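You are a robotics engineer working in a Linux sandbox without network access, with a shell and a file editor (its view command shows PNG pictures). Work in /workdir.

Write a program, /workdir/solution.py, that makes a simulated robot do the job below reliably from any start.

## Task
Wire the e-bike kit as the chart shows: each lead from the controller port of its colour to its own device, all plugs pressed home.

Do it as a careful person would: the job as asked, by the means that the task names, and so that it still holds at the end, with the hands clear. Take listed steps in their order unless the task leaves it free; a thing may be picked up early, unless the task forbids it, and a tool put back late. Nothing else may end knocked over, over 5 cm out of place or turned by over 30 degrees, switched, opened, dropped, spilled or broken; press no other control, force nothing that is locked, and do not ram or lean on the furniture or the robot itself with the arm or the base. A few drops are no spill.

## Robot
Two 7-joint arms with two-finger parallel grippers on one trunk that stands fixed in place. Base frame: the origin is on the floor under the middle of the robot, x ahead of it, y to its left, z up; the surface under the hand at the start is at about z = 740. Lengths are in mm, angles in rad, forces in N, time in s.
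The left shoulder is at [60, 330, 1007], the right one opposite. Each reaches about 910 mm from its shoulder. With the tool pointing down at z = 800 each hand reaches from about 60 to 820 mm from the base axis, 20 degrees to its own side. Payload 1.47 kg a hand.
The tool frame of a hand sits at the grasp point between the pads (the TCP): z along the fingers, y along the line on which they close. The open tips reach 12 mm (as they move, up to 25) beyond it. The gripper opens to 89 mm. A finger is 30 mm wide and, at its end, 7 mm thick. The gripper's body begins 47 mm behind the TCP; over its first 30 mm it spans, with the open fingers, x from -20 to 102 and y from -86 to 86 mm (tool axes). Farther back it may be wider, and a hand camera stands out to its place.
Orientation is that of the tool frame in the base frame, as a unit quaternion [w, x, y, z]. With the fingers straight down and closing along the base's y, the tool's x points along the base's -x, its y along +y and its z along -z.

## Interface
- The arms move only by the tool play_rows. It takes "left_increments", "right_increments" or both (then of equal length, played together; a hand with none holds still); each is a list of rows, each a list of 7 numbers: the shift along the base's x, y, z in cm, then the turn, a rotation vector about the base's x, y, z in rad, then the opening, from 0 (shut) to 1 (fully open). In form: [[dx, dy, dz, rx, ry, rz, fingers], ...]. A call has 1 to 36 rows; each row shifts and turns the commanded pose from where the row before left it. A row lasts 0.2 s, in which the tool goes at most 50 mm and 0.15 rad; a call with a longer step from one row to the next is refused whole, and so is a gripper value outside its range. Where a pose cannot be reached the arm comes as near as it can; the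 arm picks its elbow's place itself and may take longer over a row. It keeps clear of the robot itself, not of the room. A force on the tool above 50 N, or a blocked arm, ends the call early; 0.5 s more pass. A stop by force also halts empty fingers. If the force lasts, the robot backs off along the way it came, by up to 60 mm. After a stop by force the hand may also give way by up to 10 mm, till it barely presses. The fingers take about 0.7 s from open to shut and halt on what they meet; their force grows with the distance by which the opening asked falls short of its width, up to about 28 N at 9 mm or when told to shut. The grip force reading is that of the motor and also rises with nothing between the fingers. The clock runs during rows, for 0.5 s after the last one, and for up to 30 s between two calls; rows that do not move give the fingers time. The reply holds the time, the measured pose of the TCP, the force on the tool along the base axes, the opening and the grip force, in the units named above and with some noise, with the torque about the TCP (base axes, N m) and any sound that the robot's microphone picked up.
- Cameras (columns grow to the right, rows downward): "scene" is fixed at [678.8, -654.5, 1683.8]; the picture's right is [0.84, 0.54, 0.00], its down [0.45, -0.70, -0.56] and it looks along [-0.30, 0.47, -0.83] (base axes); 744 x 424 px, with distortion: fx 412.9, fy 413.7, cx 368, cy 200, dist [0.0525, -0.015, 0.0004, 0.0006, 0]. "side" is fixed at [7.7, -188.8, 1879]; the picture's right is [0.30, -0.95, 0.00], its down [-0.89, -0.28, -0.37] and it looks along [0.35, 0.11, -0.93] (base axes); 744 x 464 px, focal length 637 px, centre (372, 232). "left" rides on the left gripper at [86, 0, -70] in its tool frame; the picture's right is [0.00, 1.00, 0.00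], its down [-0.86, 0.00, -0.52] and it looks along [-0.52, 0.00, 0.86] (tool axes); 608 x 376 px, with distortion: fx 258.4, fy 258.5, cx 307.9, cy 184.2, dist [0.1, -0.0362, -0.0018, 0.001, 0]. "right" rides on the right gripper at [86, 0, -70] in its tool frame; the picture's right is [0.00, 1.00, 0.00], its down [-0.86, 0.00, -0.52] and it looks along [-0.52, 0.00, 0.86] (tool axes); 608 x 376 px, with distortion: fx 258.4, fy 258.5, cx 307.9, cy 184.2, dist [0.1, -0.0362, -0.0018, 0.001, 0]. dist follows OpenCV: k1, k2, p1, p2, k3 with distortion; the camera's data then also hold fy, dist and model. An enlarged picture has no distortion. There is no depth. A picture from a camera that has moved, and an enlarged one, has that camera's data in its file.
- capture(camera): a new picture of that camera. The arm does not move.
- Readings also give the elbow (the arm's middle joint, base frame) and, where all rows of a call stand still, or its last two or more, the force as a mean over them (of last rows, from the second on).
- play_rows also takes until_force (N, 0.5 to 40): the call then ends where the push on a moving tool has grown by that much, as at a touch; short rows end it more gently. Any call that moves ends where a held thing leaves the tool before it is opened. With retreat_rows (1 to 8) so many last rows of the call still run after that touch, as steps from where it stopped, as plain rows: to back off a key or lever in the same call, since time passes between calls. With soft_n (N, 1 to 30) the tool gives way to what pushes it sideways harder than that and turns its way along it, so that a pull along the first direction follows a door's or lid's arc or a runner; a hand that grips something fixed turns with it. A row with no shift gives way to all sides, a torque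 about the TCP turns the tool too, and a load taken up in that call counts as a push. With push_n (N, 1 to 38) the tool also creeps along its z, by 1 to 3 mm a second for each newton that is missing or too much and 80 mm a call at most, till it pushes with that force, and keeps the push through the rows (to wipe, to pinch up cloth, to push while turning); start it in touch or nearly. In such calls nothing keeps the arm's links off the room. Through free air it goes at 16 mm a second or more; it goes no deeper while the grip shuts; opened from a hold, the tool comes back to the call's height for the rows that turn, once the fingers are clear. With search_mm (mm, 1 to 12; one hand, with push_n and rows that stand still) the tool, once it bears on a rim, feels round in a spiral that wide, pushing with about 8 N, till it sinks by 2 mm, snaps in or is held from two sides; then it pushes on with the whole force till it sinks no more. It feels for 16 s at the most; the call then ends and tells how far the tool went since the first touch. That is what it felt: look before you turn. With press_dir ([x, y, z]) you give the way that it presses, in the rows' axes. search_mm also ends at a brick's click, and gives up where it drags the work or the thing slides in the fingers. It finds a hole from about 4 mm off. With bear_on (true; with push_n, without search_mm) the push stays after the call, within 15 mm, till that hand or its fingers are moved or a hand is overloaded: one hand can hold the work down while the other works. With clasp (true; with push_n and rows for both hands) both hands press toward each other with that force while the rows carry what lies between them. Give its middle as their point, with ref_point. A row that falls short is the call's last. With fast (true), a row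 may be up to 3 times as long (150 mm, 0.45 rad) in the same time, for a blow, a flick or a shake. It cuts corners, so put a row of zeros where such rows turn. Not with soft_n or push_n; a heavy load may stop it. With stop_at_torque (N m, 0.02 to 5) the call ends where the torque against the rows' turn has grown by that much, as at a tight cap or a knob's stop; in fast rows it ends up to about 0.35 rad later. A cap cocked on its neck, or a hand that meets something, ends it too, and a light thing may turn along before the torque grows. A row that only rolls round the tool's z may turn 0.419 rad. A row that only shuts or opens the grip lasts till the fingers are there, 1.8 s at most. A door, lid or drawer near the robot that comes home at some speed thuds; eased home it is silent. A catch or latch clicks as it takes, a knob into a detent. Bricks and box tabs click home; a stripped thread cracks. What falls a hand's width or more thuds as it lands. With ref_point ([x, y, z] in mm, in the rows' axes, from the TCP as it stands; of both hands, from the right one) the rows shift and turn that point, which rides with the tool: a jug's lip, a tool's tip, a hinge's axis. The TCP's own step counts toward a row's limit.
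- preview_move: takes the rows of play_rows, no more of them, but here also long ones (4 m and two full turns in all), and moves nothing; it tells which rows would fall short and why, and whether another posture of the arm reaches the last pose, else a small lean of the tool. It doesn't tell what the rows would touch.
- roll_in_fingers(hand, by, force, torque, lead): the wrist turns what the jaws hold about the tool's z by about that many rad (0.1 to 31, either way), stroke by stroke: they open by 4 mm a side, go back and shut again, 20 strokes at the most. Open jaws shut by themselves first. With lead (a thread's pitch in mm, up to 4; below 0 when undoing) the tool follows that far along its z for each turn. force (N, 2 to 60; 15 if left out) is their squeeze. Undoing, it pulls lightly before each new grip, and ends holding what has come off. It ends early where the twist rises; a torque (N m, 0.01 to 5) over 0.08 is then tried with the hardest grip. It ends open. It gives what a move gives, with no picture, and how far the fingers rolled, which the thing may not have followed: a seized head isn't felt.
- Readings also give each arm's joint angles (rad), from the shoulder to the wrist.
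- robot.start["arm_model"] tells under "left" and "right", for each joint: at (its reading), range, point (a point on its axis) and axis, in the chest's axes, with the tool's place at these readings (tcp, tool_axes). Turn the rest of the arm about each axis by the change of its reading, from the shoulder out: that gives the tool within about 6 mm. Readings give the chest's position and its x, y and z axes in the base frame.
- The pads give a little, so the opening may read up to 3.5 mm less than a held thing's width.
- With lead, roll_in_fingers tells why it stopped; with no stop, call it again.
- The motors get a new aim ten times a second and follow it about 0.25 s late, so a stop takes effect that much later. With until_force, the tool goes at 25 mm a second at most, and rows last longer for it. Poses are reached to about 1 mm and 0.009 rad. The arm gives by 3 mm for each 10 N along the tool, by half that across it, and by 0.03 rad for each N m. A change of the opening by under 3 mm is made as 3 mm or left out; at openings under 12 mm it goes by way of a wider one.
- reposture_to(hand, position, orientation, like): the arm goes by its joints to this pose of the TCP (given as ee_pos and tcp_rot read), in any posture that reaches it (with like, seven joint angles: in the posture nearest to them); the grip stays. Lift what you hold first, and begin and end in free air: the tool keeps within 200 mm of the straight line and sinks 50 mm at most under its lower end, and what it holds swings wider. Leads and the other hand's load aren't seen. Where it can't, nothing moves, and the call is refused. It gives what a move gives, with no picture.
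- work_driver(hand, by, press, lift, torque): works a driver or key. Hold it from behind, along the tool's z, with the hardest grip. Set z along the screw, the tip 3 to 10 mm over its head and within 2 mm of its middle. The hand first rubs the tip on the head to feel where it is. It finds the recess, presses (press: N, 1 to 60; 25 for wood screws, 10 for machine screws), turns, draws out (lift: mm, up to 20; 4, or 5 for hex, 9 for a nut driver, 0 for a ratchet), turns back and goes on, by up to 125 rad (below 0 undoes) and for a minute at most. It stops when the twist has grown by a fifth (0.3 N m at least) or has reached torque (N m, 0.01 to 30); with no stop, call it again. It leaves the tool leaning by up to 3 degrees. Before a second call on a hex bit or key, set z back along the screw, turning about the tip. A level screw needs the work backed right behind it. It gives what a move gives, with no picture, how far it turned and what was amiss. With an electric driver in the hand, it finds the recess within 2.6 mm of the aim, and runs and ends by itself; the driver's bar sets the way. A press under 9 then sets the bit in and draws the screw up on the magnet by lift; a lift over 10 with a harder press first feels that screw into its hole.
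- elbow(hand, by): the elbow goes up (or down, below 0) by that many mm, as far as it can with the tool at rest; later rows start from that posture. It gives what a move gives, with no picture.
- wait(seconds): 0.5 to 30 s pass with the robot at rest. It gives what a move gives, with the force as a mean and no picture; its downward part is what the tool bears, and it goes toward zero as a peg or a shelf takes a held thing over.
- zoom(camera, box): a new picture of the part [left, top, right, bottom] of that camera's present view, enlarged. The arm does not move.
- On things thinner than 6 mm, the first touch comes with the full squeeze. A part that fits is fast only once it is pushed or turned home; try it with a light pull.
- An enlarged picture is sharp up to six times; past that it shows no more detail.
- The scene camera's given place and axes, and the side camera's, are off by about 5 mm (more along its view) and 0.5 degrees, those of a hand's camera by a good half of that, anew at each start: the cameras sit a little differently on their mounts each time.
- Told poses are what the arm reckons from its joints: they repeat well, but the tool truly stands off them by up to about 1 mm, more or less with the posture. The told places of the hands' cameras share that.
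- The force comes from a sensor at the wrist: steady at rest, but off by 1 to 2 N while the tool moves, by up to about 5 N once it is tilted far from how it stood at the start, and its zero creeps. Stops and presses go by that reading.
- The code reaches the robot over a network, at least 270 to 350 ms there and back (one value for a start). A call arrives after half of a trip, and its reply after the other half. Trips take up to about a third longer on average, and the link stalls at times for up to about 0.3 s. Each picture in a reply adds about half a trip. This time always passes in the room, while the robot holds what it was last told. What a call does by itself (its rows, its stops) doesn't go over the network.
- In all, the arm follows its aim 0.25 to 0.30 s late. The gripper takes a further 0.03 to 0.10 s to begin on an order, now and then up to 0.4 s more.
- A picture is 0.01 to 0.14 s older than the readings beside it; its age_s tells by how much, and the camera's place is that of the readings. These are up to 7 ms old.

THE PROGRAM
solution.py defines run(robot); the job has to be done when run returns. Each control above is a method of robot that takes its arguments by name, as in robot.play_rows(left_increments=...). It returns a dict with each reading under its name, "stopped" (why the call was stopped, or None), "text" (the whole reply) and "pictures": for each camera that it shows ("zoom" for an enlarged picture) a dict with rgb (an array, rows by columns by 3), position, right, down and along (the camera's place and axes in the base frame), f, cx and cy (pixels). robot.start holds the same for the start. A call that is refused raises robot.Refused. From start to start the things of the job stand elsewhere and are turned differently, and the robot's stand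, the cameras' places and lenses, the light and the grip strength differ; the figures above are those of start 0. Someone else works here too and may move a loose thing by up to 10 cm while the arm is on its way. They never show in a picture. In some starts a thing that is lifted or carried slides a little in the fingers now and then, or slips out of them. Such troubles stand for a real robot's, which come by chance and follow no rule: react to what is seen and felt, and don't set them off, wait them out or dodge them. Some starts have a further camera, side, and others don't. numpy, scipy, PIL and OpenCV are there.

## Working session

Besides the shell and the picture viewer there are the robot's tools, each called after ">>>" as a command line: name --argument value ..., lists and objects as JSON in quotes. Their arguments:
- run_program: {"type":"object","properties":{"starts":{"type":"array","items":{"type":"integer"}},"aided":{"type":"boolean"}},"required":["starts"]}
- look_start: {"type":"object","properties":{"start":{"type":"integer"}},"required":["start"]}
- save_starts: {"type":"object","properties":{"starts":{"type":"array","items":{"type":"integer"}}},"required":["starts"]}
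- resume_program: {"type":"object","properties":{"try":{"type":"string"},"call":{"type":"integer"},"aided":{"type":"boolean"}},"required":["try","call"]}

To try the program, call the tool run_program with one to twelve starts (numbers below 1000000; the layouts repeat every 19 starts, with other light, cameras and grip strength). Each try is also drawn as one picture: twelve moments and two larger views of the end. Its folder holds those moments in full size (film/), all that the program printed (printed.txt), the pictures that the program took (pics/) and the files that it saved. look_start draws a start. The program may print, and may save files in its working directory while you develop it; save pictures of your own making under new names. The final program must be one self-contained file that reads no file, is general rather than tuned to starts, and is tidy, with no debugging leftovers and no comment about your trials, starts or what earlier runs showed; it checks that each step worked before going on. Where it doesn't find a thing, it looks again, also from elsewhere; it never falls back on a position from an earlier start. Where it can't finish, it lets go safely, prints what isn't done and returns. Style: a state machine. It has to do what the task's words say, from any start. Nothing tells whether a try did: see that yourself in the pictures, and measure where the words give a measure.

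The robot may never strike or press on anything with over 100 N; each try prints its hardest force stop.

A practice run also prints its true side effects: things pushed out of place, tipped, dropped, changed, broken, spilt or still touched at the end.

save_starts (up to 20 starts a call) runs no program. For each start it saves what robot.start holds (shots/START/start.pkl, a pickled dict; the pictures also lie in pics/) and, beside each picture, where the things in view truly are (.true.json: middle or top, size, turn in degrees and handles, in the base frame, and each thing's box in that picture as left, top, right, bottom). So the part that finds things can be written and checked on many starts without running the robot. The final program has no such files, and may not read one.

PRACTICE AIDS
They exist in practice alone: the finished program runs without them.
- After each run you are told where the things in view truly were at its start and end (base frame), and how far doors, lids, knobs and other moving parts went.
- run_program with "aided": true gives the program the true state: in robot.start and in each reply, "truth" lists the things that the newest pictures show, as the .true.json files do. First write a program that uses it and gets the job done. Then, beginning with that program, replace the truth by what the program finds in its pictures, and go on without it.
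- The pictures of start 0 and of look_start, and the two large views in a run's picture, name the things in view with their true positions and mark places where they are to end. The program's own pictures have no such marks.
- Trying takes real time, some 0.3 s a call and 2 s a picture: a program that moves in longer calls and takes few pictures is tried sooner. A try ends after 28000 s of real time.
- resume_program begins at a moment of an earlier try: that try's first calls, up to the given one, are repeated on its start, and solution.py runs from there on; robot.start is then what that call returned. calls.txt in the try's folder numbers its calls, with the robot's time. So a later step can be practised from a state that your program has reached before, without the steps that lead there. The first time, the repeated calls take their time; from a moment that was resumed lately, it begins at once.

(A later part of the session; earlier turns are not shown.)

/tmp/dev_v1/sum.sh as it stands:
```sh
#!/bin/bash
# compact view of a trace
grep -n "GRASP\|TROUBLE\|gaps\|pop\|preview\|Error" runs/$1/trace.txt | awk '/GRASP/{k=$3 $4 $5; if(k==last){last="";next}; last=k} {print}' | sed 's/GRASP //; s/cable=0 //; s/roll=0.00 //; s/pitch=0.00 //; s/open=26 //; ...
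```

```bash
cd /workdir; cat dev/p1_geom.py dev/p2_arms.py dev/p3_board.py
```

```text
"""Wires the e-bike kit: every lead from the controller port of its colour to its own device.

Lengths are in mm, angles in rad, forces in N.  A hand always points down; its yaw is the heading of the
side that carries its camera.  A plug is held with its pin towards that side.
"""
from dataclasses import dataclass, field, replace
from enum import Enum, auto
from functools import lru_cache
from itertools import permutations, product

import cv2
import numpy as np
from scipy import ndimage, optimize
from scipy.spatial.transform import Rotation

# ---------------------------------------------------------------- the kit
CHART = {"red": "battery", "white": "headlamp", "green": "display", "orange": "horn",
         "purple": "tail lamp", "yellow": "throttle", "blue": "pedal sensor"}
COLOURS = list(CHART)
LEAD_OF = {port: colour for colour, device in CHART.items() for port in (colour, device)}
# Each port's place along the board, to the left of the controller's middle.
PORTS = {colour: 36.0 * (3 - i) for i, colour in enumerate(COLOURS)}
PORTS.update({"headlamp": 195.0, "display": 285.0, "battery": 392.0,
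              "tail lamp": -180.0, "horn": -255.0, "throttle": -330.0, "pedal sensor": -405.0})
LEAD_RGB = np.array([[200, 35, 35], [235, 232, 225], [40, 160, 65], [235, 115, 25],
                     [120, 50, 165], [230, 190, 30], [35, 95, 205]], np.float32)
TABLE_RGB = np.array([165, 145, 110], np.float32)
TABLE_Z = 740.0
TABLE_DEPTH = 302.0
PLATE_OUT = 10.0
PLATE_END = 460.0
KIT_END = 440.0
PORT_HEIGHT = 36.0
# What stands on the board, as blocks: right end, left end, how far out from the ports' faces, height.
BLOCKS = [(-PLATE_END, PLATE_END, PLATE_OUT, 8.0), (-440.0, 435.0, 0.0, 52.0), (-140.0, 140.0, 0.0, 65.0),
          (-440.0, -145.0, -5.0, 118.0), (155.0, 330.0, -10.0, 118.0), (350.0, 435.0, -2.0, 115.0)]
# A plug from its middle: the face lies ahead and the pin beyond; behind, it tapers to the cable.
PLUG_RADIUS = 7.0
PLUG_FACE = 14.0
PLUG_TAIL = 22.0
PIN_LENGTH = 9.0
PIN_RADIUS = 2.5
CABLE_RADIUS = 2.0
CABLE_LENGTH = 350.0
PLUG_PROFILE = ([-PLUG_TAIL - 0.5, -PLUG_TAIL, -12.0, -7.7], [CABLE_RADIUS, 3.0, 4.25, PLUG_RADIUS])

# ---------------------------------------------------------------- the hands
HANDS = ("left", "right")
SIDE = {"left": 1.0, "right": -1.0}
WIDE_OPEN = 88.8
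TIP_BEYOND_TCP = 25.6
WRIST_BEHIND_TCP = 247.0
WRIST_OFFSET = 76.0
MOST_ROWS = 36
SAFE_Z = TABLE_Z + 150.0
CAMERA_PLACE = np.array([86.2, 0.0, -70.1])
CAMERA_AXES = np.array([[0.0, 1.0, 0.0], [-0.8561, 0.0, -0.5168], [-0.5168, 0.0, 0.8561]])
# Outline of one wide open finger in the tool frame: ends of an edge, and a step from it into the open.
FINGER_EDGES = np.array([[[11.1, 44.4, 11.0], [-10.9, 44.4, 11.0], [0.0, 0.0, 1.0]],
                         [[-14.1, 44.4, 6.7], [-14.1, 44.4, -22.3], [-1.0, 0.0, 0.0]],
                         [[16.1, 51.5, 7.7], [16.1, 51.5, -0.3], [0.0, 1.0, 0.0]],
                         [[15.2, 47.6, 11.1], [15.2, 50.2, 11.1], [1.0, 0.0, 1.0]]])
UP = np.array([0.0, 0.0, 1.0])


def first(items):
    return items[0]


def heading(angle):
    return np.array([np.cos(angle), np.sin(angle), 0.0])


def wrap(angle):
    return (angle + np.pi) % (2 * np.pi) - np.pi


def turn(vector):
    return Rotation.from_rotvec(vector).as_matrix()


def tool_axes(yaw):
    """Orientation of a hand that points down."""
    return turn(yaw * UP) @ np.diag([1.0, -1.0, -1.0])


def sample(image, pixels):
    """Bilinear values of an image at (column, row) places; zero outside."""
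    flat = np.asarray(pixels, np.float32).reshape(-1, 2)
    count = len(flat)
    columns = min(count, 1024)
    flat = np.pad(flat, ((0, -count % columns), (0, 0))).reshape(-1, columns, 2)
    values = cv2.remap(image, flat, None, cv2.INTER_LINEAR, borderMode=cv2.BORDER_CONSTANT)
    return values.reshape((-1,) + image.shape[2:])[:count].reshape(np.shape(pixels)[:-1] + image.shape[2:])


class View:
    """A picture with its camera; mount is the camera's shift and turn off its told place, in its own axes."""

    def __init__(self, picture, mount=(0.0,) * 6):
        self.picture = picture
        self.rgb = np.asarray(picture["rgb"], np.float32)
        left, _, right = np.linalg.svd(np.array([picture["right"], picture["down"], picture["along"]], float))
        told_axes, told_place = left @ right, np.array(picture["position"], float)
        self.axes = turn(mount[3:]) @ told_axes
        self.place = told_place + np.asarray(mount[:3]) @ told_axes
        self.tool_axes = told_axes.T @ CAMERA_AXES
        self.tool_place = told_place - self.tool_axes @ CAMERA_PLACE
        self.focal = np.array([picture["f"], picture.get("fy", picture["f"])], float)
        self.centre = np.array([picture["cx"], picture["cy"]], float)
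        self.dist = np.array(picture.get("dist", [0.0] * 5), float)

    def from_tool(self, points):
        return self.tool_place + np.asarray(points) @ self.tool_axes.T

    def to_tool(self, points):
        return (np.asarray(points) - self.tool_place) @ self.tool_axes

    def distort(self, x, y):
        k1, k2, p1, p2, k3 = self.dist
        r2 = np.minimum(x * x + y * y, 2.6)
        gain = 1 + r2 * (k1 + r2 * (k2 + r2 * k3))
        return np.stack([x * gain + 2 * p1 * x * y + p2 * (r2 + 2 * x * x),
                         y * gain + 2 * p2 * x * y + p1 * (r2 + 2 * y * y)], -1)

    def project(self, points):
        local = (np.asarray(points, float) - self.place) @ self.axes.T
        depth = np.maximum(local[..., 2], 1.0)
        return self.centre + self.focal * self.distort(local[..., 0] / depth, local[..., 1] / depth)

    def shows(self, points, margin=2.0):
        pixels = self.project(points)
        return np.all((pixels >= margin) & (pixels <= np.array(self.rgb.shape[1::-1]) - 1 - margin), axis=-1)

    def behind_fingers(self, points, opening):
        """Whether the hand's own fingers may hide these points."""
        eye = self.to_tool(self.place)
        rays = self.to_tool(points) - eye
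        tips = TIP_BEYOND_TCP if opening < 50.0 else 12.0
        at_near_edge = eye + rays * ((17.0 - eye[0]) / np.minimum(rays[..., :1], -1e-3))
        at_far_edge = eye + rays * ((-17.0 - eye[0]) / np.minimum(rays[..., :1], -1e-3))
        return (at_near_edge[..., 2] < tips + 3.0) & (np.abs(at_far_edge[..., 1]) > opening / 2 - 3.0)


def calibrate(pictures):
    """The mount error of a hand camera, from where it sees the wide open fingers; None if it does not see them."""
    steps = np.linspace(0.0, 1.0, 8)[:, None]
    edge = np.concatenate([a + steps * (b - a) for a, b, _ in FINGER_EDGES])
    away = np.repeat(FINGER_EDGES[:, 2], len(steps), axis=0)
    along = np.repeat(FINGER_EDGES[:, 1] - FINGER_EDGES[:, 0], len(steps), axis=0)
    edge, away, along = (np.concatenate([v, v * [1, -1, 1]]) for v in (edge, away, along))
    told = View(pictures[0])
    pixels = told.project(told.from_tool(edge))
    normal = (told.project(told.from_tool(edge + 0.01 * along)) - pixels) @ np.array([[0, 1], [-1, 0]])
    normal *= np.sign(np.sum(normal * (told.project(told.from_tool(edge + away)) - pixels), 1))[:, None]
    normal /= np.linalg.norm(normal, axis=1)[:, None]
    greys = [np.asarray(p["rgb"], np.float32).mean(2) for p in pictures]

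    sideways, lengthways = np.arange(-6.3, 6.5, 0.7), np.arange(-12.0, 12.5, 1.0)
    shifts = np.stack(np.meshgrid(sideways, sideways, lengthways), -1).reshape(-1, 1, 3)
    tried = told.project(told.from_tool(edge) - shifts @ told.axes)
    bright = np.log(np.max(greys, 0) + 10.0)
    contrast = np.clip(sample(bright, tried + 1.5 * normal) - sample(bright, tried - 1.5 * normal), -0.3, 0.8)
    mount = np.append(shifts[np.argmax(contrast.sum(1)), 0], [0.0] * 3)

    def seen_at(trial):
        return View(pictures[0], trial).project(told.from_tool(edge))

    reach = np.arange(-3.5, 3.6, 0.25)
    for _ in range(3):
        pixels = seen_at(mount)
        profiles = np.stack([sample(g, pixels[:, None] + reach[:, None] * normal[:, None]) for g in greys])
        inside, outside = profiles[..., :4].mean(-1), profiles[..., -4:].mean(-1)
        share = (profiles - inside[..., None]) / np.maximum(outside - inside, 1.0)[..., None]
        usable = (outside > 1.6 * inside + 10) & (share.max(-1) < 1.3) & (share.min(-1) > -0.3)
        if usable.any(0).mean() < 0.6:
            return None
        found = pixels + ((0.5 - np.clip(share, 0.2, 0.8)).sum(-1) * 0.25 / 0.6)[..., None] * normal
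        weight = np.sqrt(1.0 / np.maximum(usable.sum(0), 1)) / 0.25

        def misfit(trial):
            gaps = np.sum((found - seen_at(trial)) * normal, -1) * weight
            return np.concatenate([gaps[usable], trial[:3] / 4.0, trial[3:] / 0.002])

        mount = optimize.least_squares(misfit, mount, loss="soft_l1", x_scale=[1, 1, 1, 0.01, 0.01, 0.01]).x
    return mount


# ---------------------------------------------------------------- moving
@dataclass(frozen=True)
class Pose:
    """A TCP place, the hand's yaw (not wrapped), and a rotation vector that leans the hand off the vertical."""
    place: np.ndarray
    yaw: float
    lean: np.ndarray = field(default_factory=lambda: np.zeros(3))

    def axes(self):
        return turn(self.lean) @ tool_axes(self.yaw)

    def shifted(self, by):
        return Pose(self.place + by, self.yaw, self.lean)

    def at_height(self, z):
        return self.shifted((z - self.place[2]) * UP)

    def towards(self, other, share):
        return Pose(self.place + share * (other.place - self.place), self.yaw + share * (other.yaw - self.yaw),
                    self.lean + share * (other.lean - self.lean))


def arm_strain(out, up, twist):
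    """0 for a wrist so far out and up from the shoulder and so twisted that the arm is at ease; 1 at its limit."""
    stretch = np.hypot(out - WRIST_OFFSET, up)
    return np.maximum(np.maximum((stretch - 520.0) / 118.0, (280.0 - out) / 88.0), np.maximum(abs(twist) - 2.1, 0.0) / 0.7)


class Arms:
    """Both arms: their latest readings, moves through poses, the grippers and the hand cameras."""

    def __init__(self, robot):
        self.robot = robot
        self.reply = robot.start
        self.sounds = []
        self.opening = {hand: WIDE_OPEN for hand in HANDS}
        self.mount = {hand: np.zeros(6) for hand in HANDS}
        model, chest = robot.start["arm_model"], np.array(robot.start["chest position"], float)
        self.shoulder = {hand: chest + model[hand]["point"][0] for hand in HANDS}
        self.wrist_sense = {hand: np.sign(model[hand]["axis"][6][2]) for hand in HANDS}

    def bearing(self, hand, place):
        """The yaw at which the wrist is in the middle of its range."""
        offset = place - self.shoulder[hand]
        return np.arctan2(offset[1], offset[0])

    def fitted(self, hand, pose):
        """The same pose, with its yaw counted from the middle of the wrist's range."""
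        middle = self.bearing(hand, pose.place)
        return Pose(pose.place, middle + wrap(pose.yaw - middle), pose.lean)

    def pose(self, hand):
        w, x, y, z = self.reply[f"{hand}_tcp_rot"]
        axes, place = Rotation.from_quat([x, y, z, w]).as_matrix(), np.array(self.reply[f"{hand}_ee_pos"], float)
        across = np.cross(-UP, axes[:, 2])
        lean = across / np.sinc(np.arccos(np.clip(-axes[2, 2], -1.0, 1.0)) / np.pi)
        ahead = turn(-lean) @ axes[:, 0]
        rough = self.bearing(hand, place) + self.wrist_sense[hand] * self.reply[f"{hand}_joint angles"][6]
        return Pose(place, rough + wrap(np.arctan2(ahead[1], ahead[0]) - rough), lean)

    def width(self, hand):
        return float(self.reply[f"{hand}_grip_width"])

    def force(self, hand):
        return np.array(self.reply[f"{hand}_contact_force"], float)

    def strain(self, hand, pose):
        wrist = pose.place - WRIST_BEHIND_TCP * pose.axes()[:, 2] - self.shoulder[hand]
        return arm_strain(np.hypot(wrist[0], wrist[1]), wrist[2], wrap(pose.yaw - self.bearing(hand, pose.place)))

    def route(self, hand, poses):
        """The poses, with a detour wherever the straight way would pass too near the arm's own foot."""
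        way = [self.pose(hand)]
        for goal in poses:
            start, leg = (way[-1].place - self.shoulder[hand])[:2], (goal.place - way[-1].place)[:2]
            share = -start @ leg / max(leg @ leg, 1.0)
            nearest = start + share * leg
            if 0.05 < share < 0.95 and np.linalg.norm(nearest) < 240.0:
                push = nearest * (270.0 / max(np.linalg.norm(nearest), 1.0) - 1.0)
                way.append(way[-1].towards(goal, share).shifted(np.append(push, 0.0)))
            way.append(goal)
        return way[1:]

    def rows(self, hand, poses, step=45.0, swing=0.13):
        rows, last = [], self.pose(hand)
        for goal in self.route(hand, poses):
            angle = abs(goal.yaw - last.yaw) + np.linalg.norm(goal.lean - last.lean)
            count = int(np.ceil(max(np.linalg.norm(goal.place - last.place) / step, angle / swing, 1.0)))
            way = [last.towards(goal, k / count) for k in range(count + 1)]
            for a, b in zip(way, way[1:]):
                rotation = Rotation.from_matrix(b.axes() @ a.axes().T).as_rotvec()
                rows.append([*(b.place - a.place) / 10.0, *rotation, self.opening[hand] / WIDE_OPEN])
            last = goal
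        return [[float(v) for v in row] for row in rows]

    def play(self, hand, rows, **limits):
        """Plays any number of rows; False if the robot stopped early."""
        for begin in range(0, len(rows), MOST_ROWS):
            self.reply = self.robot.play_rows(**{f"{hand}_increments": rows[begin:begin + MOST_ROWS]}, **limits)
            if self.reply.get("heard"):
                self.sounds.append(str(self.reply["heard"]))
            if self.reply["stopped"]:
                return False
        return True

    def move(self, hand, *poses, step=45.0, **limits):
        """Moves through the poses; False if the robot stopped early or the hand is not at the last one."""
        went = self.play(hand, self.rows(hand, poses, step), **limits)
        return went and self.miss(hand, poses[-1]) < 12.0

    def nudge(self, hand, by):
        """Shifts the hand's aim, whether or not the hand can follow; False if the robot stopped early."""
        return self.play(hand, [[float(v) for v in by / 10.0] + [0.0] * 3 + [self.opening[hand] / WIDE_OPEN]])

    def miss(self, hand, pose):
        """How far the hand is off a pose, a turn counted as it shows at the tip of a held plug."""
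        now = self.pose(hand)
        angle = Rotation.from_matrix(now.axes() @ pose.axes().T).magnitude()
        return np.linalg.norm(now.place - pose.place) + 35.0 * angle

    def reaches(self, hand, poses):
        rows = self.rows(hand, poses, step=1000.0, swing=1.2)
        try:
            return "every row is in reach" in self.robot.preview_move(**{f"{hand}_increments": rows})["text"]
        except self.robot.Refused:
            return False

    def grip(self, hand, opening):
        self.opening[hand] = opening
        self.play(hand, [[0.0] * 6 + [opening / WIDE_OPEN]])
        return self.width(hand)

    def travel(self, hand, pose, opening):
        """Takes an empty hand to a pose at a safe height, going straight up first."""
        here, goal = self.pose(hand), self.fitted(hand, pose)
        if here.place[2] < SAFE_Z - 5.0 and not self.move(hand, here.at_height(SAFE_Z)):
            return False
        self.opening[hand] = opening
        return self.move(hand, goal, goal)

    def look(self, hand, box=None):
        if box is None:
            return View(self.robot.capture(camera=hand)["pictures"][hand], self.mount[hand])
        return View(self.robot.zoom(camera=hand, box=box)["pictures"]["zoom"], self.mount[hand])


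# ---------------------------------------------------------------- seeing the board
def colour_shares(rgb, ground):
    """For each lead colour, how much of each pixel it fills, given how the bare table looks there."""
    ratio = rgb / np.maximum(ground, 8.0)
    balanced = ratio * TABLE_RGB
    total = balanced.sum(-1, keepdims=True)
    tint = (balanced - total * TABLE_RGB / TABLE_RGB.sum()) / (total + 25.0)
    tints = LEAD_RGB / LEAD_RGB.sum(1, keepdims=True) - TABLE_RGB / TABLE_RGB.sum()
    lengths = np.linalg.norm(tints, axis=1)
    along = tint @ (tints / lengths[:, None]).T
    white = COLOURS.index("white")
    along[..., white] = -1.0
    best = along.max(-1, keepdims=True)
    shares = np.where(along == best, np.clip(along / lengths / 0.75, 0.0, 1.0), 0.0)
    pale = np.clip((ratio[..., 2] - 1.1) / 0.5, 0.0, 1.0) * np.clip((ratio.min(-1) - 0.85) / 0.15, 0.0, 1.0)
    shares[..., white] = pale
    return shares.astype(np.float32)


@dataclass(frozen=True)
class Board:
    """The kit's frame: u to the left along the row of ports, d out from their faces, h up from the table."""
    x: float
    y: float
    yaw: float

    def point(self, u, d, h):
        u, d, h = (np.asarray(v, float)[..., None] for v in (u, d, h))
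        return [self.x, self.y, TABLE_Z] + u * heading(self.yaw + np.pi / 2) - d * heading(self.yaw) + h * UP

    def local(self, points):
        offset = np.asarray(points) - [self.x, self.y, TABLE_Z]
        return offset @ heading(self.yaw + np.pi / 2), -offset @ heading(self.yaw), offset[..., 2]

    def flat(self, points):
        """Places as complex numbers: towards the ports' faces, and to the left."""
        u, d, _ = self.local(points)
        return 1j * u - d

    def port(self, name):
        return self.point(PORTS[name], 0.0, PORT_HEIGHT)


def find_controller(view):
    """Roughly where the board is, from the row of coloured ports; None if the picture does not show it."""
    cell = 2.0
    xs, ys = np.arange(300.0, 850.0, cell), np.arange(-800.0, 800.0, cell)
    points = np.stack(np.broadcast_arrays(xs[:, None], ys, TABLE_Z + PORT_HEIGHT), -1)
    rgb, seen = sample(view.rgb, view.project(points)), view.shows(points)
    warm = seen & (rgb[..., 0] > 1.15 * rgb[..., 2]) & (rgb[..., 2] > 40.0)
    if warm.sum() < 1000:
        return None
    shares = cv2.blur(colour_shares(rgb, np.median(rgb[warm], axis=0)), (7, 3))
    best, found = 0.3, None
    for yaw in np.radians(np.arange(-20.0, 20.1, 2.0)):
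        fits = [ndimage.shift(shares[..., i], -PORTS[colour] * heading(yaw + np.pi / 2)[:2] / cell, order=0)
                for i, colour in enumerate(COLOURS) if colour != "white"]
        score = (np.min(fits, 0) + np.mean(fits, 0)) / 2 * (np.min(fits, 0) > 0.15)
        i, j = np.unravel_index(np.argmax(cv2.blur(score, (3, 3))), score.shape)
        if score[i, j] > best:
            best, found = score[i, j], Board(xs[i], ys[j], yaw)
    return found


def find_port(view, board, name, reach):
    """The pixel of a port's middle, sought within reach of where the board puts it; None if it is not clear."""
    cell, half = 0.5, 15.0
    span = np.arange(-half - reach, half + reach + cell, cell)
    points = board.point(PORTS[name] + span[None, :], 0.0, PORT_HEIGHT + span[:, None])
    if not view.shows(points).all() or view.behind_fingers(board.port(name), WIDE_OPEN):
        return None
    patch = sample(view.rgb, view.project(points))
    radius = np.hypot(*np.meshgrid(*[np.arange(-half, half + cell, cell)] * 2))
    if name in COLOURS:
        ring, around, outer = LEAD_RGB[COLOURS.index(name)], 0.75 * np.float32([235, 232, 225]), 12.5
    else:
        ring, around, outer = np.full(3, 170.0), np.full(3, 45.0), 10.0
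    template = np.select([radius[..., None] < 3.2, radius[..., None] < outer], [np.full(3, 30.0), ring], around)
    template = cv2.GaussianBlur(template.astype(np.float32), (0, 0), 1.5)
    match = cv2.matchTemplate(patch, template, cv2.TM_CCOEFF_NORMED)
    row, column = np.unravel_index(np.argmax(match), match.shape)
    if match[row, column] < 0.65 or min(row, column) == 0 or max(row, column) == len(match) - 1:
        return None
    offset = [(at + (line[0] - line[2]) / (2 * (line[0] - 2 * line[1] + line[2]))) * cell - reach
              for at, line in ((column, match[row, column - 1:column + 2]), (row, match[row - 1:row + 2, column]))]
    return view.project(board.point(PORTS[name] + offset[0], 0.0, PORT_HEIGHT + offset[1]))


def fit_board(views, board):
    """The board that best explains the ports in these views; None if they show too few of them."""
    for reach in (16.0, 5.0):
        sightings = [(view, name, find_port(view, board, name, reach)) for view in views for name in PORTS]
        sightings = [s for s in sightings if s[2] is not None]
        if len({name for _, name, _ in sightings}) < 5:
            return None

        def misfit(trial):
            return np.concatenate([view.project(Board(*trial).port(name)) - pixel for view, name, pixel in sightings])

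        board = Board(*optimize.least_squares(misfit, [board.x, board.y, board.yaw], loss="soft_l1",
                                              x_scale=[1.0, 1.0, 0.003]).x)
    return board
```

```bash
cd /workdir; cat dev/p4_leads.py; cat dev/t_trace.py; cat dev/sum.sh; cat dev/plan_test.py; cat dev/ed.py; cat dev/show.py; cat dev/pushes.py; ls runs
```

```text
# ---------------------------------------------------------------- seeing the leads
CLEAR_LIKENESS = 0.72
CABLE_STEP = 6.0


@dataclass
class Plug:
    colour: str
    place: np.ndarray
    yaw: float
    likeness: float
    covered: bool = False


def plug_outline(along, across, slant, softness):
    """How much of the lead's colour a plug puts at these places of a level plane through its axis, and where that
    tells nothing because of the pin.  slant is how far the line of sight moves, along and across, per mm of height."""
    height = np.linspace(-PLUG_RADIUS, PLUG_RADIUS, 11)[:, None]
    a, off_axis = along - slant[0] * height, np.hypot(across - slant[1] * height, height)
    depth = np.minimum(np.interp(a, *PLUG_PROFILE) - off_axis, PLUG_FACE - a).max(0)
    pin = np.minimum(PIN_RADIUS + 1.0 - off_axis, PIN_LENGTH / 2 + 1.5 - np.abs(a - PLUG_FACE - PIN_LENGTH / 2)).max(0)
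    return np.clip(0.5 + depth / softness, 0.0, 1.0), pin > 0.0


class TableMap:
    """Part of the table as one picture shows it, laid out in the board's frame and split into the leads' colours."""

    def __init__(self, view, board, opening, u_range, d_range, cell=1.0, height=PLUG_RADIUS):
        self.view, self.board, self.cell, self.height = view, board, cell, height
        self.us, self.ds = np.arange(*u_range, cell), np.arange(*d_range, cell)
        self.points = board.point(self.us[None, :], self.ds[:, None], height)
        self.seen = view.shows(self.points) & ~view.behind_fingers(self.points, opening)
        kit_hides = KIT_END + 0.45 * np.maximum(KIT_END - np.sign(self.us) * board.local(view.place)[0], 0.0)
        self.seen &= (self.ds[:, None] < TABLE_DEPTH) & ((self.ds[:, None] >= -5.0) | (np.abs(self.us) > kit_hides))
        self.rgb = sample(view.rgb, view.project(self.points))
        self.shares = colour_shares(self.rgb, self.bare_table()) * self.seen[..., None]
        on_plate = (self.ds[:, None] < PLATE_OUT + 4.0) & (np.abs(self.us) < PLATE_END + 12.0)
        orange = self.shares[..., COLOURS.index("orange")]
        orange[on_plate] = np.clip((orange[on_plate] - 0.7) / 0.3, 0.0, 1.0)
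        self.shares[(self.ds[:, None] < 3.0) & (np.abs(self.us) < 150.0) & (height < PORT_HEIGHT)] = 0.0

    def bare_table(self):
        """The table's colour at each place, with its shadows and without the leads."""
        table = self.seen & (self.ds[:, None] > PLATE_OUT + 4.0)
        if not table.any():
            return TABLE_RGB
        usual = np.median(self.rgb[table], axis=0)
        ratio = self.rgb / np.maximum(usual, 8.0)
        table &= (np.ptp(ratio, axis=-1) < 0.25 * ratio.mean(-1)) & (ratio.mean(-1) > 0.3)
        if not table.any():
            return usual
        stride = max(1, round(2.0 / self.cell))
        nearest = ndimage.distance_transform_edt(~table[::stride, ::stride], return_distances=False,
                                                 return_indices=True)
        filled = self.rgb[::stride, ::stride][tuple(nearest)].astype(np.uint8)
        return cv2.resize(cv2.medianBlur(filled, 25), self.rgb.shape[1::-1]).astype(np.float32)

    def pixels(self, points):
        u, d, _ = self.board.local(points)
        return np.stack([u - self.us[0], d - self.ds[0]], -1) / self.cell

    def sees(self, points):
        return sample(self.seen.view(np.uint8), self.pixels(points)) > 0

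    def behind(self, point):
        """Where something above the map's level shows in the map."""
        ray = point - self.view.place
        return self.view.place + ray * (TABLE_Z + self.height - self.view.place[2]) / ray[2]

    def own(self, colour, points):
        return sample(self.shares, self.pixels(points))[..., COLOURS.index(colour)]

    def others(self, colour, points):
        shares = sample(self.shares, self.pixels(points))
        return np.delete(shares, COLOURS.index(colour), axis=-1).max(-1)

    def fit_plug(self, colour, place, yaw):
        """The plug that best fits the picture near a guess."""
        near = self.seen & (np.linalg.norm(self.points - place, axis=-1) < 36.0)
        offsets, shares = self.points[near] - place, self.shares[near]
        close = np.abs(offsets @ heading(yaw + np.pi / 2)) < 17.0
        offsets, shares = offsets[close], shares[close]
        if len(offsets) < 100:
            return Plug(colour, place, yaw, 0.0)
        own = np.clip((shares[:, COLOURS.index(colour)] - 0.15) / 0.7, 0.0, 1.0)
        foreign = np.delete(shares, COLOURS.index(colour), axis=1) > 0.5
        sight = self.view.place - place
        softness = 1.0 + 1.5 * np.linalg.norm(sight) / self.view.focal[0]

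        def compare(trial):
            axes = np.array([heading(trial[2]), heading(trial[2] + np.pi / 2)])
            along, across = axes @ (offsets - [trial[0], trial[1], 0.0]).T
            model, pin = plug_outline(along, across, axes @ sight / sight[2], softness)
            weight = np.where(pin, 0.3, 1.0) * np.clip((30.0 + along) / 6.0, 0.4, 1.0)
            return model, np.where(foreign.any(1), 0.4, weight) * (own - model), along

        trial = optimize.least_squares(lambda t: compare(t + 50.0)[1], np.array([0.0, 0.0, yaw]) - 50.0,
                                       diff_step=[4e-3, 4e-3, 4e-4], x_scale=[1.0, 1.0, 0.08], max_nfev=12).x + 50.0
        model, misfit, along = compare(trial)
        area = model.sum() * self.cell ** 2
        likeness = (1.0 - np.sum(misfit ** 2) / max(model.sum(), 1.0)) * min(1.0, area / 380.0)
        on_top, beside = foreign[(model > 0.9) & (along > -PLUG_TAIL)].sum(0), foreign[model < 0.1].sum(0)
        covered = np.minimum(on_top, beside).max() * self.cell ** 2 > 12.0
        return Plug(colour, place + [trial[0], trial[1], 0.0], float(wrap(trial[2])), likeness, covered)

    def axis_at(self, colour, place):
        """The heading, either way, along which the lead runs here."""
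        yaws = np.linspace(0.0, np.pi, 18, endpoint=False)
        bar = np.stack(np.meshgrid(np.arange(-16.0, 16.1, 2.0), [-3.0, 0.0, 3.0]), -1).reshape(-1, 2)
        filled = [self.own(colour, place + bar @ [heading(a), heading(a + np.pi / 2)]).sum() for a in yaws]
        return yaws[np.argmax(filled)]

    def plugs(self, colour):
        """Everything here that clearly looks like a plug of this colour."""
        own = self.shares[..., COLOURS.index(colour)]
        thick = cv2.GaussianBlur(own, (0, 0), 4.5 / self.cell)
        thick[cv2.blur(own, (round(40.0 / self.cell),) * 2) > 0.6] = 0.0
        found = []
        for _ in range(6):
            at = np.unravel_index(np.argmax(thick), thick.shape)
            if thick[at] < 0.5:
                break
            place = self.points[at]
            thick[np.linalg.norm(self.points - place, axis=-1) < 24.0] = 0.0
            axis = self.axis_at(colour, place)
            found.append(max((self.fit_plug(colour, place - 2.0 * heading(a), a) for a in (axis, axis + np.pi)),
                             key=lambda plug: plug.likeness))
        return [plug for plug in found if plug.likeness > CLEAR_LIKENESS]

    def loose_ends(self, colour):
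        """Places where a cable of this colour stops in plain view, each taken for a plug that cannot be made out."""
        untraced = cv2.GaussianBlur(self.shares[..., COLOURS.index(colour)], (0, 0), 2.0 / self.cell)
        found = []
        for _ in range(4):
            at = np.unravel_index(np.argmax(untraced), untraced.shape)
            if untraced[at] < 0.3:
                break
            seed, axis = self.points[at], self.axis_at(colour, self.points[at])
            halves = [[(seed, course + np.pi)] + list(filter(None, follow_cable(self, colour, seed, course, 420.0)))
                      for course in (axis, axis + np.pi)]
            for place, _ in halves[0] + halves[1]:
                cv2.circle(untraced, tuple(int(v) for v in self.pixels(place)), round(14.0 / self.cell), 0.0, -1)
            for place, back in (half[-1] for half in halves if len(halves[0] + halves[1]) > 12):
                if self.sees(place - 25.0 * heading(back)):
                    guess = place + 10.0 * heading(back)
                    likeness = self.fit_plug(colour, guess, back + np.pi).likeness
                    found.append(Plug(colour, guess, float(wrap(back + np.pi)), likeness, covered=True))
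        return found


def follow_cable(sight, colour, place, course, length):
    """Steps along a cable from a place and a first course: (place, heading back), or None where it is hidden."""
    bends = np.radians(np.arange(-37.5, 38.0, 7.5))
    ahead = np.array([4.0, 7.0, 10.0, 13.0, 16.0])
    trail, courses, lost = [], [course] * 3, 0
    while len(trail) * CABLE_STEP < length and lost <= 3:
        rays = place + ahead[None, :, None] * np.array([heading(course + b) for b in bends])[:, None]
        fit = np.maximum(sight.own(colour, rays), 0.3 * sight.others(colour, rays)).mean(1) - 0.2 * bends ** 2
        course += bends[np.argmax(fit)]
        if abs(course - courses[-3]) > 1.65:
            return trail[:-1]
        courses.append(course)
        place = place + CABLE_STEP * heading(course)
        section = place + np.arange(-4.0, 4.1)[:, None] * heading(course + np.pi / 2)
        weight = sight.own(colour, section) ** 2
        lost = 0 if weight.max() > 0.08 else lost + 1
        if not lost:
            place = weight @ section / weight.sum()
        trail.append(None if lost else (place, course + np.pi))
    return trail


class Overview:
    """The whole working area, from maps that each answer for the part nearest to their camera."""

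    def __init__(self, maps):
        self.maps = maps

    def read(self, values, points):
        best, result = np.inf, 0.0
        for part in self.maps:
            distance = np.where(part.sees(points), np.linalg.norm(points - part.view.place, axis=-1), np.inf)
            result, best = np.where(distance < best, values(part), result), np.minimum(distance, best)
        return result

    def own(self, colour, points):
        return self.read(lambda part: part.own(colour, points), points)

    def others(self, colour, points):
        return self.read(lambda part: part.others(colour, points), points)

    def course(self, plug):
        """Points 1 mm apart along the half of the lead that begins with this plug."""
        tail = plug.place - PLUG_TAIL * heading(plug.yaw)
        trail = filter(None, follow_cable(self, plug.colour, tail, plug.yaw + np.pi, CABLE_LENGTH / 2))
        places = [plug.place + PLUG_FACE * heading(plug.yaw), tail] + [place for place, _ in trail]
        return np.concatenate([np.linspace(a, b, round(np.linalg.norm(b - a))) for a, b in zip(places, places[1:])])

    def layering(self, loose):
        """For pairs of leads, from 0 to 1, how plainly the first lies under the second where they cross."""
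        courses = {colour: np.concatenate([self.course(plug) for plug in plugs]) for colour, plugs in loose.items() if plugs}
        under = {}
        for lower, upper in permutations(courses, 2):
            crossing = courses[lower][np.linalg.norm(courses[lower][:, None] - courses[upper], axis=-1).min(1) < 2.0]
            if len(crossing):
                under[lower, upper] = np.clip(3.0 * np.mean(self.own(upper, crossing) - self.own(lower, crossing)), 0.0, 1.0)
        return under

    def loose_plugs(self, colour, seated):
        """The plugs of a lead that lie on the table, given the places of those that sit in their ports."""
        found = []
        for search, apart in ((TableMap.plugs, 15.0), (TableMap.loose_ends, 45.0)):
            if len(found) + len(seated) == 2:
                break
            rated = [(plug.likeness - np.linalg.norm(plug.place - part.view.place) / 3000.0, plug)
                     for part in self.maps for plug in search(part, colour)
                     if all(np.linalg.norm(plug.place - part.behind(place)) > apart for place in seated)]
            for _, plug in sorted(rated, key=lambda pair: -pair[0]):
                if len(found) + len(seated) < 2 and all(np.linalg.norm(plug.place - p.place) > apart for p in found):
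                    found.append(plug)
        return found
# ---- development tracing only
import pickle as _pk, traceback as _tb
CAP=1800
_LOG=open('trace.txt','w'); _SNAP=[]
def _log(*a): print(*a,file=_LOG,flush=True)
np.set_printoptions(precision=1,suppress=True,linewidth=200)
def _loc(j,p): return '(%.0f,%.0f,%.1f)'%tuple(j.board.local(p)) if j.board else str(p)
class _Proxy:
    def __init__(s,r): s._r=r; s.start=r.start; s.Refused=r.Refused; s.n=0; s.job=None
    def __getattr__(s,k):
        f=getattr(s._r,k)
        def g(**kw):
            s.n+=1; r=f(**kw)
            if r.get('clock',0)>CAP: raise RuntimeError('sim time cap')
            if k=='play_rows':
                h='left' if 'left_increments' in kw else 'right'; rows=kw[h+'_increments']
                _log('     #%d t%.0f %s n%d uf=%s -> %s F%s w%.1f j7 %.2f %s %s'%(s.n,r['clock'],h[0],len(rows),kw.get('until_force'),_loc(s.job,np.array(r[h+'_ee_pos'])),r[h+'_contact_force'],r[h+'_grip_width'],r[h+'_joint angles'][6],'HEARD %s'%r['heard'] if r.get('heard') else '',('STOP '+r['stopped'][:70]) if r['stopped'] else ''))
            elif k=='preview_move':
                if 'every row' not in r['text']: _log('     #%d preview'%s.n,r['text'][:200].replace('\n',' '))
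            else: _log('     #%d %s %s'%(s.n,k,kw.get('camera')))
            return r
        return g
def _wrap(name):
    f=getattr(Job,name)
    def g(j):
        n0=j.arms.robot.n; _FITS.clear(); _log('== %s #%d'%(name.upper(),n0)); r=f(j); P=j.planner
        if name=='survey' and P: _log('   boards',P.boards,j.arms.mount)
        if name=='look' and r is State.CHOOSE:
            _log('   loose',' '.join('%s%s/%.0f/%.2f%s'%(p.colour[0],_loc(j,p.place)[:-5]+')',np.degrees(p.yaw),p.likeness,'C'*bool(p.covered)) for ps in P.loose.values() for p in ps))
            _SNAP.append(dict(n=j.arms.robot.n,views=[(m.view.picture,np.concatenate([m.view.mount]),m.us[0],m.us[-1]) for m in P.overview.maps],seated=set(P.seated),loose=[(p.colour,p.place,p.yaw,p.likeness,p.covered) for ps in P.loose.values() for p in ps],failures=list(P.failures),setbacks=dict(P.setbacks),close=[]))
        if name in('choose','aim') and r in(State.AIM,State.TAKE):
            G=j.grasp; _log('   GRASP %s %s port=%s cable=%.0f spot=%s yaw=%.0f open=%.0f roll=%.2f pitch=%.2f lane=%.0f like=%.2f'%(G.hand,G.plug.colour,G.port,G.on_cable,_loc(j,G.spot),np.degrees(G.yaw),G.opening,G.roll,G.pitch,G.lane,G.plug.likeness))
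            if name=='choose': _SNAP[-1]['spot']=G.spot
        if name=='take' and r is not State.LET_GO: _log('   held',j.held)
        if name=='inspect': _log('   INSPECTED ->',r.name,len(P.seated),' '.join('%s:%.1f/%.2f'%(p.colour[0],j.board.local(p.place)[1]-14,p.likeness) for p in _FITS[-14:]))
        if name=='push': _log('   PUSHED',r.name,'calls',j.arms.robot.n-n0,'grip',j.arms.reply[j.grasp.hand+'_grasp_force'])
        if (name,r.name) in (('aim','LET_GO'),('take','LET_GO'),('carry','LET_GO'),('carry','LAY_DOWN'),('push','LAY_DOWN'),('inspect','DRAW_OUT'),('choose','DRAW_OUT'),('draw_out','LET_GO'),('choose','LOOK'),('choose','INSPECT')): _log('   TROUBLE',name,'->',r.name,' '.join('%s/%.0f/%.2f%s'%(_loc(j,p.place),np.degrees(p.yaw),p.likeness,'C'*bool(p.covered)) for p in _FITS[:4]) if name=='aim' else '')
        return r
    setattr(Job,name,g)
for _s in State:
    if _s is not State.END: _wrap(_s.name.lower())
_FITS=[]; _fp=TableMap.fit_plug
def _fit(s,*a):
    p=_fp(s,*a); _FITS.append(p); return p
TableMap.fit_plug=_fit
_lk=Arms.look
def _look(s,hand,box=None):
    v=_lk(s,hand,box)
    if box and _SNAP: _SNAP[-1]['close'].append((hand,{k:(cv2.imencode('.png',x)[1] if k=='rgb' else x) for k,x in v.picture.items()},v.mount))
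    return v
Arms.look=_look
_vi=View.__init__
def _vinit(s,picture,mount=(0.,)*6): _vi(s,picture,mount); s.mount=np.array(mount)
View.__init__=_vinit
def run(robot):
    p=_Proxy(robot); j=Job(p); p.job=j
    try: j.run()
    except Exception: _log(_tb.format_exc()); print(_tb.format_exc()[-600:])
    for s in _SNAP:
        s['views']=[({k:(cv2.imencode('.png',v)[1] if k=='rgb' else v) for k,v in p.items()},m,a,b) for p,m,a,b in s['views']]
    if j.planner: _pk.dump(dict(snaps=_SNAP,board=(j.board.x,j.board.y,j.board.yaw),boards={h:(b.x,b.y,b.yaw) for h,b in j.planner.boards.items()},mount=j.arms.mount),open('snap.pkl','wb'))
#!/bin/bash
# compact view of a trace
grep -n "GRASP\|TROUBLE\|INSPECTED\|pop\|preview\|Error" runs/$1/trace.txt | awk '/GRASP/{k=$3 $4 $5; if(k==last){last="";next}; last=k} {print}' | sed 's/GRASP //; s/cable=0 //; s/roll=0.00 //; s/pitch=0.00 //; s/open=26 //; s/lane=85 //; s/,[72].0)/)/; s/  */ /g' | cut -c1-${2:-150}
import sys,time; sys.path.insert(0,'/workdir/dev')
from show import *
def planner_at(run,i):
    D=load(run); s=D['snaps'][i]
    class Rb: start=pickle.load(open('/workdir/shots/%d/start.pkl'%(int(run.split('start')[1])%19),'rb'))
    P=Planner(Arms(Rb),{h:Board(*b) for h,b in D['boards'].items()})
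    P.seated=set(s['seated']); P.overview=Overview(maps_of(D,s)); P.failures=[f if isinstance(f,tuple) else (2.,f) for f in s['failures']]; P.setbacks.update(s.get('setbacks',{}))
    P.loose={c:[Plug(*p) for p in s['loose'] if p[0]==c] for c in COLOURS if P.open_ports(c)}
    return P
def desc(P,G): return '%s %s port=%s cable=%.0f spot=(%.0f,%.0f) yaw=%.0f open=%.0f roll=%.2f pitch=%.2f lane=%.0f'%(G.hand,G.plug.colour,G.port,G.on_cable,*P.board.local(G.spot)[:2],np.degrees(G.yaw),G.opening,G.roll,G.pitch,G.lane)
def relook(P):
    for c in P.loose:
        P.loose[c]=P.overview.loose_plugs(c,[P.board.point(PORTS[p],PLUG_FACE,PORT_HEIGHT) for p in {c,CHART[c]}&P.seated])
if __name__=='__main__':
    for a in sys.argv[1:]:
        run,i=a.split(':'); P=planner_at(run,int(i)); relook(P); t=time.time()
        O=P.orders(); G=next(P.next_grasps(),None); dt=time.time()-t
        if G is None: print(a,'NONE'); continue
        lay=[(*[int(v) for v in P.board.local(p.place)[:2]],int(np.degrees(p.yaw))) for p in P.laying_poses(G)[:1]] if not G.port and not G.out_of else G.out_of or ''
        W=P.ways_on(G.plug.colour)
        print(a,''.join(c[0] for c in O[0]),desc(P,G).replace('roll=0.00 ','').replace('pitch=0.00 ','').replace('cable=0 ',''),lay,'%.1f'%W[0][0],'%.1fs'%dt)
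def sub(f,a,b,n=1):
    f='/workdir/dev/'+f; s=open(f).read(); assert s.count(a)>=1,(f,a); assert n==0 or s.count(a)==n,(f,a,s.count(a)); open(f,'w').write(s.replace(a,b))
def between(f,a,b,new):
    f='/workdir/dev/'+f; s=open(f).read(); i=s.index(a); j=s.index(b,i); open(f,'w').write(s[:i]+new+s[j:])
import sys,pickle; sys.path.insert(0,'/workdir/dev')
from lib import *
from viz import draw
from mont import mont
def load(run):
    D=pickle.load(open(f'/workdir/runs/{run}/snap.pkl','rb')); D['B']=Board(*D['board']); return D
def maps_of(D,s):
    return [TableMap(View({**p,'rgb':cv2.imdecode(p['rgb'],1)},m),D['B'],WIDE_OPEN,(a,b+1),(-80,TABLE_DEPTH)) for p,m,a,b in s['views']]
if __name__=='__main__':
    D=load(sys.argv[1]); sel=[int(a) for a in sys.argv[2:]] or range(len(D['snaps'])); ims=[]
    sc=0.62 if len(sel)>4 else 1.2
    for i in sel:
        s=D['snaps'][i]; im=draw(maps_of(D,s),[Plug(*p) for p in s['loose']],D['B'],u=(-600,600),d=(-35,300),scale=sc,marks=[s['spot']] if 'spot' in s else [])
        cv2.putText(im,'%d #%d'%(i,s['n']),(3,im.shape[0]-5),0,.5,(0,255,255),1); ims.append(im)
    mont(ims,'/tmp/m.png',2 if len(sel)>4 else 1)
import re,glob,sys,numpy as np
rows=[]
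for f in sorted(glob.glob('runs/%s_*/trace.txt'%sys.argv[1])):
    L=open(f).read().split('\n')
    for i,l in enumerate(L):
        if 'GRASP' in l: g=l
        if l.startswith('== PUSH'):
            k=i+1; P=[]; tries=[]
            while not L[k].startswith(('   PUSHED','Trace')):
                m=re.search(r'\((\S+),(\S+),(\S+)\) F\[(\S+), (\S+), (\S+)\]',L[k])
                if 'uf=8' in L[k]: P=[]; tries.append(P)
                P.append([float(x) for x in m.groups()]+['snap' in L[k]]); k+=1
            for t,P in enumerate(tries):
                P=np.array(P); F=-(P[:,3]-P[0,3]); top=int(np.argmax(F)); sn=P[:,6].any()
                if F.max()<11: rows.append((f[9:16],t,sn,'weak',F.max())); continue
                at=lambda x: P[0,1]-np.interp(x,np.maximum.accumulate(F[:top+1]),P[:top+1,1])
                rows.append((f[9:16],t,sn,round(at(2.5),1),round(at(11)-at(2.5),1),round(F.max(),1),(P[0,1]-P[P[:,6]>0,1][0]) if sn else None,L[k].split()[-1]))
ok=[r for r in rows if r[2] and r[3]!='weak']
for j,n in((3,'first touch'),(4,'advance to 11N'),(5,'peak'),(6,'at snap')): print(n,np.percentile([r[j] for r in ok],[0,5,25,50,75,95,100]))
print(len(ok),'ok; of them not first:',[(r[0],r[1]) for r in ok if r[1]], [r for r in rows if r[3]=='weak'][:5])
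print('grip',{r[0]:r[7] for r in ok})
print('failed',[(r[0][5:-1],r[1],float(r[3]),float(r[4])) for r in rows if not r[2] and r[3]!='weak' and r[1]<3])
002_start15
003_start0
004_start5
005_start0
006_start0
007_start0
009_start0
010_start0
010_start11
010_start17
010_start5
011_start9
012_start9
013_start0
013_start1
013_start2
013_start3
013_start4
013_start9
014_start9
015_start9
016_start9
017_start17
017_start2
017_start3
017_start4
017_start5
017_start9
018_start10
018_start11
018_start12
018_start14
018_start15
018_start16
018_start3
018_start4
018_start5
018_start6
018_start7
018_start8
019_start12
019_start13
019_start16
019_start18
019_start4
019_start6
019_start7
019_start8
```

```bash
cd /workdir; bash dev/sum.sh 019_start7 140 | head -80; python3 dev/show.py 019_start7 0 1 2 3 4 5 6 7 8 9 10 11
```

```text
26: left red port=None spot=(516,71) yaw=76 like=0.98
54: left white port=None spot=(417,175) yaw=108 like=0.86
58: TROUBLE aim -> LET_GO (420,175)/107/0.91C (419,175,7.0)/-80/0.73
70: left white port=white spot=(72,100) yaw=-90 lane=220 like=0.93
110: TROUBLE choose -> DRAW_OUT 
116: #83 t214 l n6 uf=None -> (70,36,55.5) F[0.6, -0.1, 0.4] w14.5 j7 0.28 HEARD pop 
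132: left red port=red spot=(201,160) yaw=-89 open=21 lane=220 like=0.98
142: TROUBLE take -> LET_GO 
155: left red port=red spot=(201,160) yaw=-89 open=21 lane=220 like=0.98
165: TROUBLE take -> LET_GO 
178: left red port=None spot=(540,230) yaw=104 like=0.97
206: left white port=white spot=(-14,166) yaw=-83 lane=140 like=0.89
247: TROUBLE choose -> DRAW_OUT 
252: #178 t443 l n6 uf=None -> (71,37,55.5) F[0.8, -0.3, 0.6] w14.5 j7 0.21 HEARD pop 
268: left red port=red spot=(266,154) yaw=-80 open=21 lane=220 like=0.98
310: left red port=battery spot=(351,252) yaw=115 pitch=-0.16 like=0.97
352: left green port=display spot=(-67,51) yaw=90 open=21 roll=-0.08 lane=220 like=0.98
393: left green port=green spot=(-8,170) yaw=-84 open=21 like=0.98
435: left orange port=orange spot=(13,97) yaw=71 lane=140 like=0.97
475: right orange port=horn spot=(-305,149) yaw=-73 like=0.96
519: right yellow port=throttle spot=(30,142) yaw=-98 lane=100 like=0.94
560: right yellow port=yellow spot=(-38,154) yaw=88 like=0.97
602: right blue port=blue spot=(-38,228) yaw=98 lane=140 like=0.98
645: right blue port=pedal sensor spot=(-381,198) yaw=-99 like=0.99
686: right purple port=purple spot=(-192,141) yaw=109 open=21 lane=140 like=0.97
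775: TROUBLE push -> LAY_DOWN 
791: right purple port=purple spot=(-60,242) yaw=92 lane=220 like=0.97
834: right purple port=tail lamp spot=(-291,73) yaw=-56 open=20 roll=0.15 like=0.90
846: TROUBLE take -> LET_GO 
859: right purple port=None spot=(-289,67) yaw=149 open=21 like=0.94
863: TROUBLE aim -> LET_GO (-294,59)/143/0.75 (-293,61,7.0)/-31/0.96C
874: TROUBLE choose -> DRAW_OUT 
879: #652 t1398 l n6 uf=None -> (-37,37,55.4) F[-0.1, -0.1, 1.8] w14.0 j7 -0.06 HEARD pop 
895: left white port=white spot=(-83,171) yaw=-70 open=21 lane=140 like=0.88
936: left white port=headlamp spot=(275,183) yaw=84 pitch=-0.08 like=0.85
975: right purple port=tail lamp spot=(-118,139) yaw=-81 open=21 lane=220 like=0.95
1017: left purple port=purple spot=(130,146) yaw=77 open=21 like=0.97
1032: TROUBLE carry -> LAY_DOWN 
1049: left purple port=purple spot=(68,148) yaw=43 open=21 like=0.96
1064: TROUBLE carry -> LAY_DOWN 
1081: left purple port=purple spot=(23,123) yaw=18 open=21 like=0.97
1096: TROUBLE carry -> LAY_DOWN 
1113: left purple port=purple spot=(20,114) yaw=15 open=21 like=0.97
1128: TROUBLE carry -> LAY_DOWN 
1150: if r.get('clock',0)>CAP: raise RuntimeError('sim time cap')
1152:RuntimeError: sim time cap
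```

View /tmp/m.png

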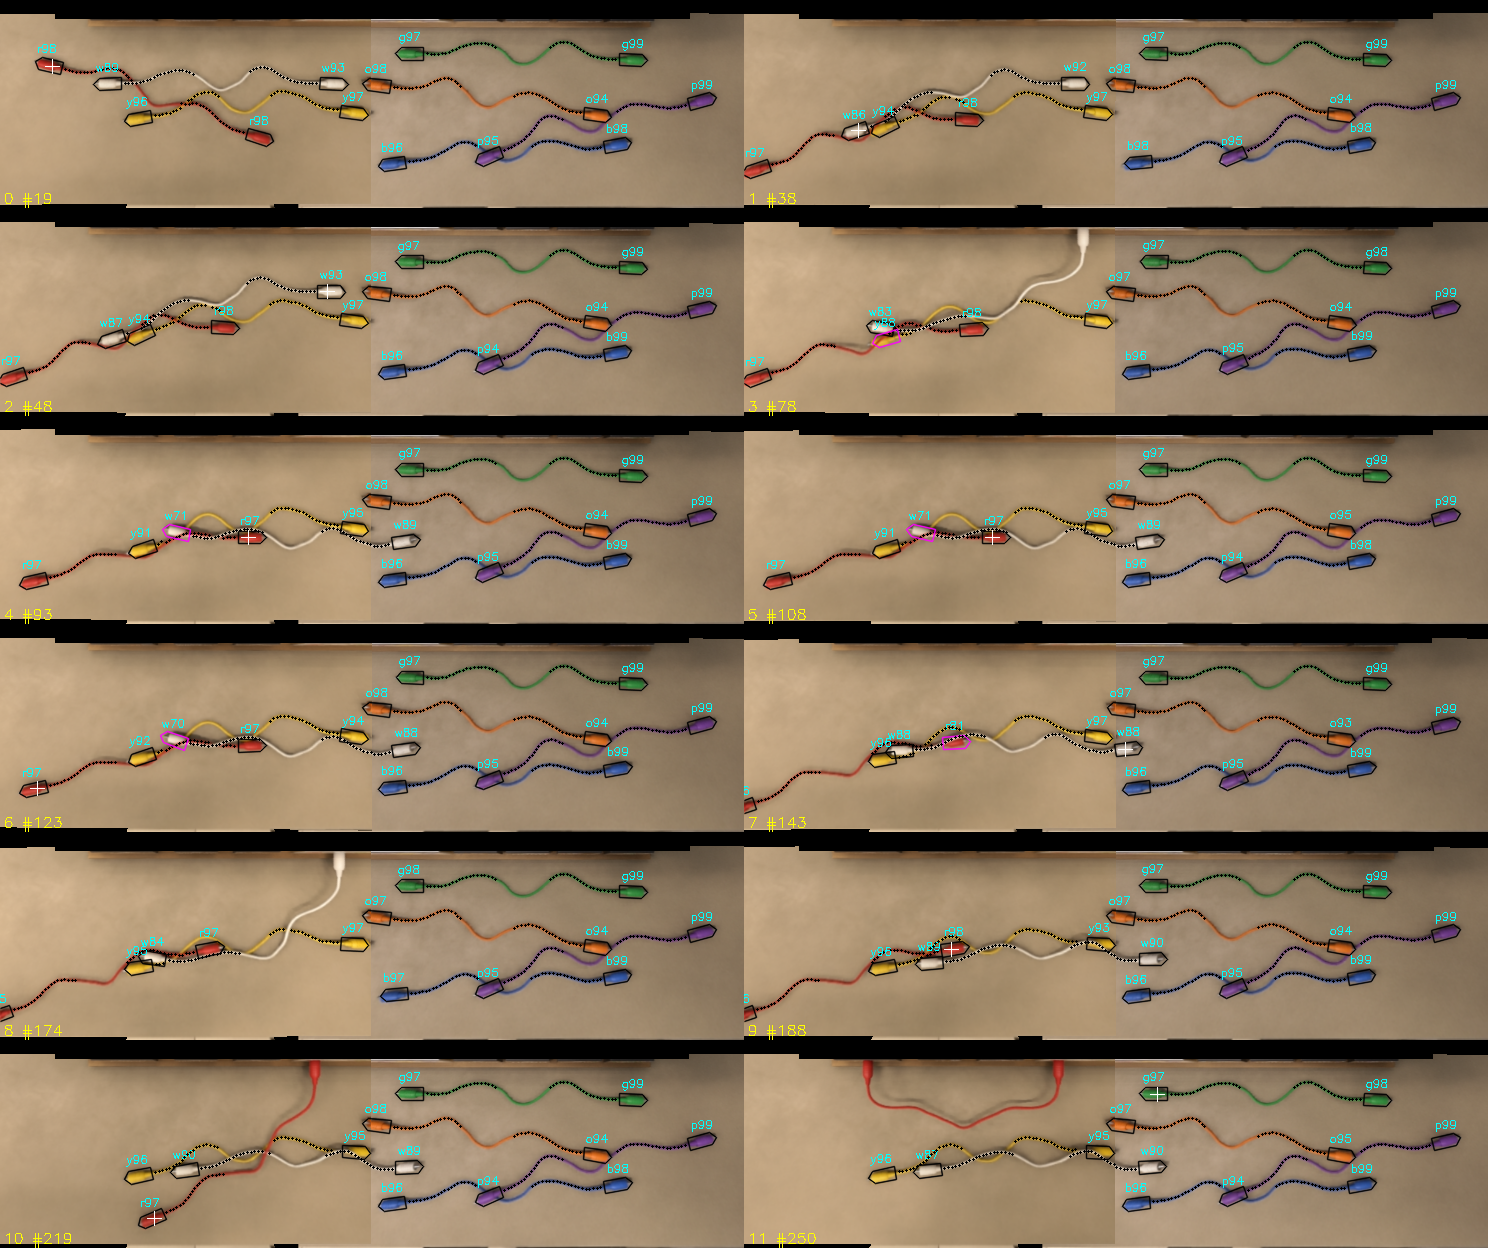

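```bash
cd /workdir; python3 dev/show.py 019_start7 19 20 21 23 24 26 27 28 29 30
```

```text
(no output)
```

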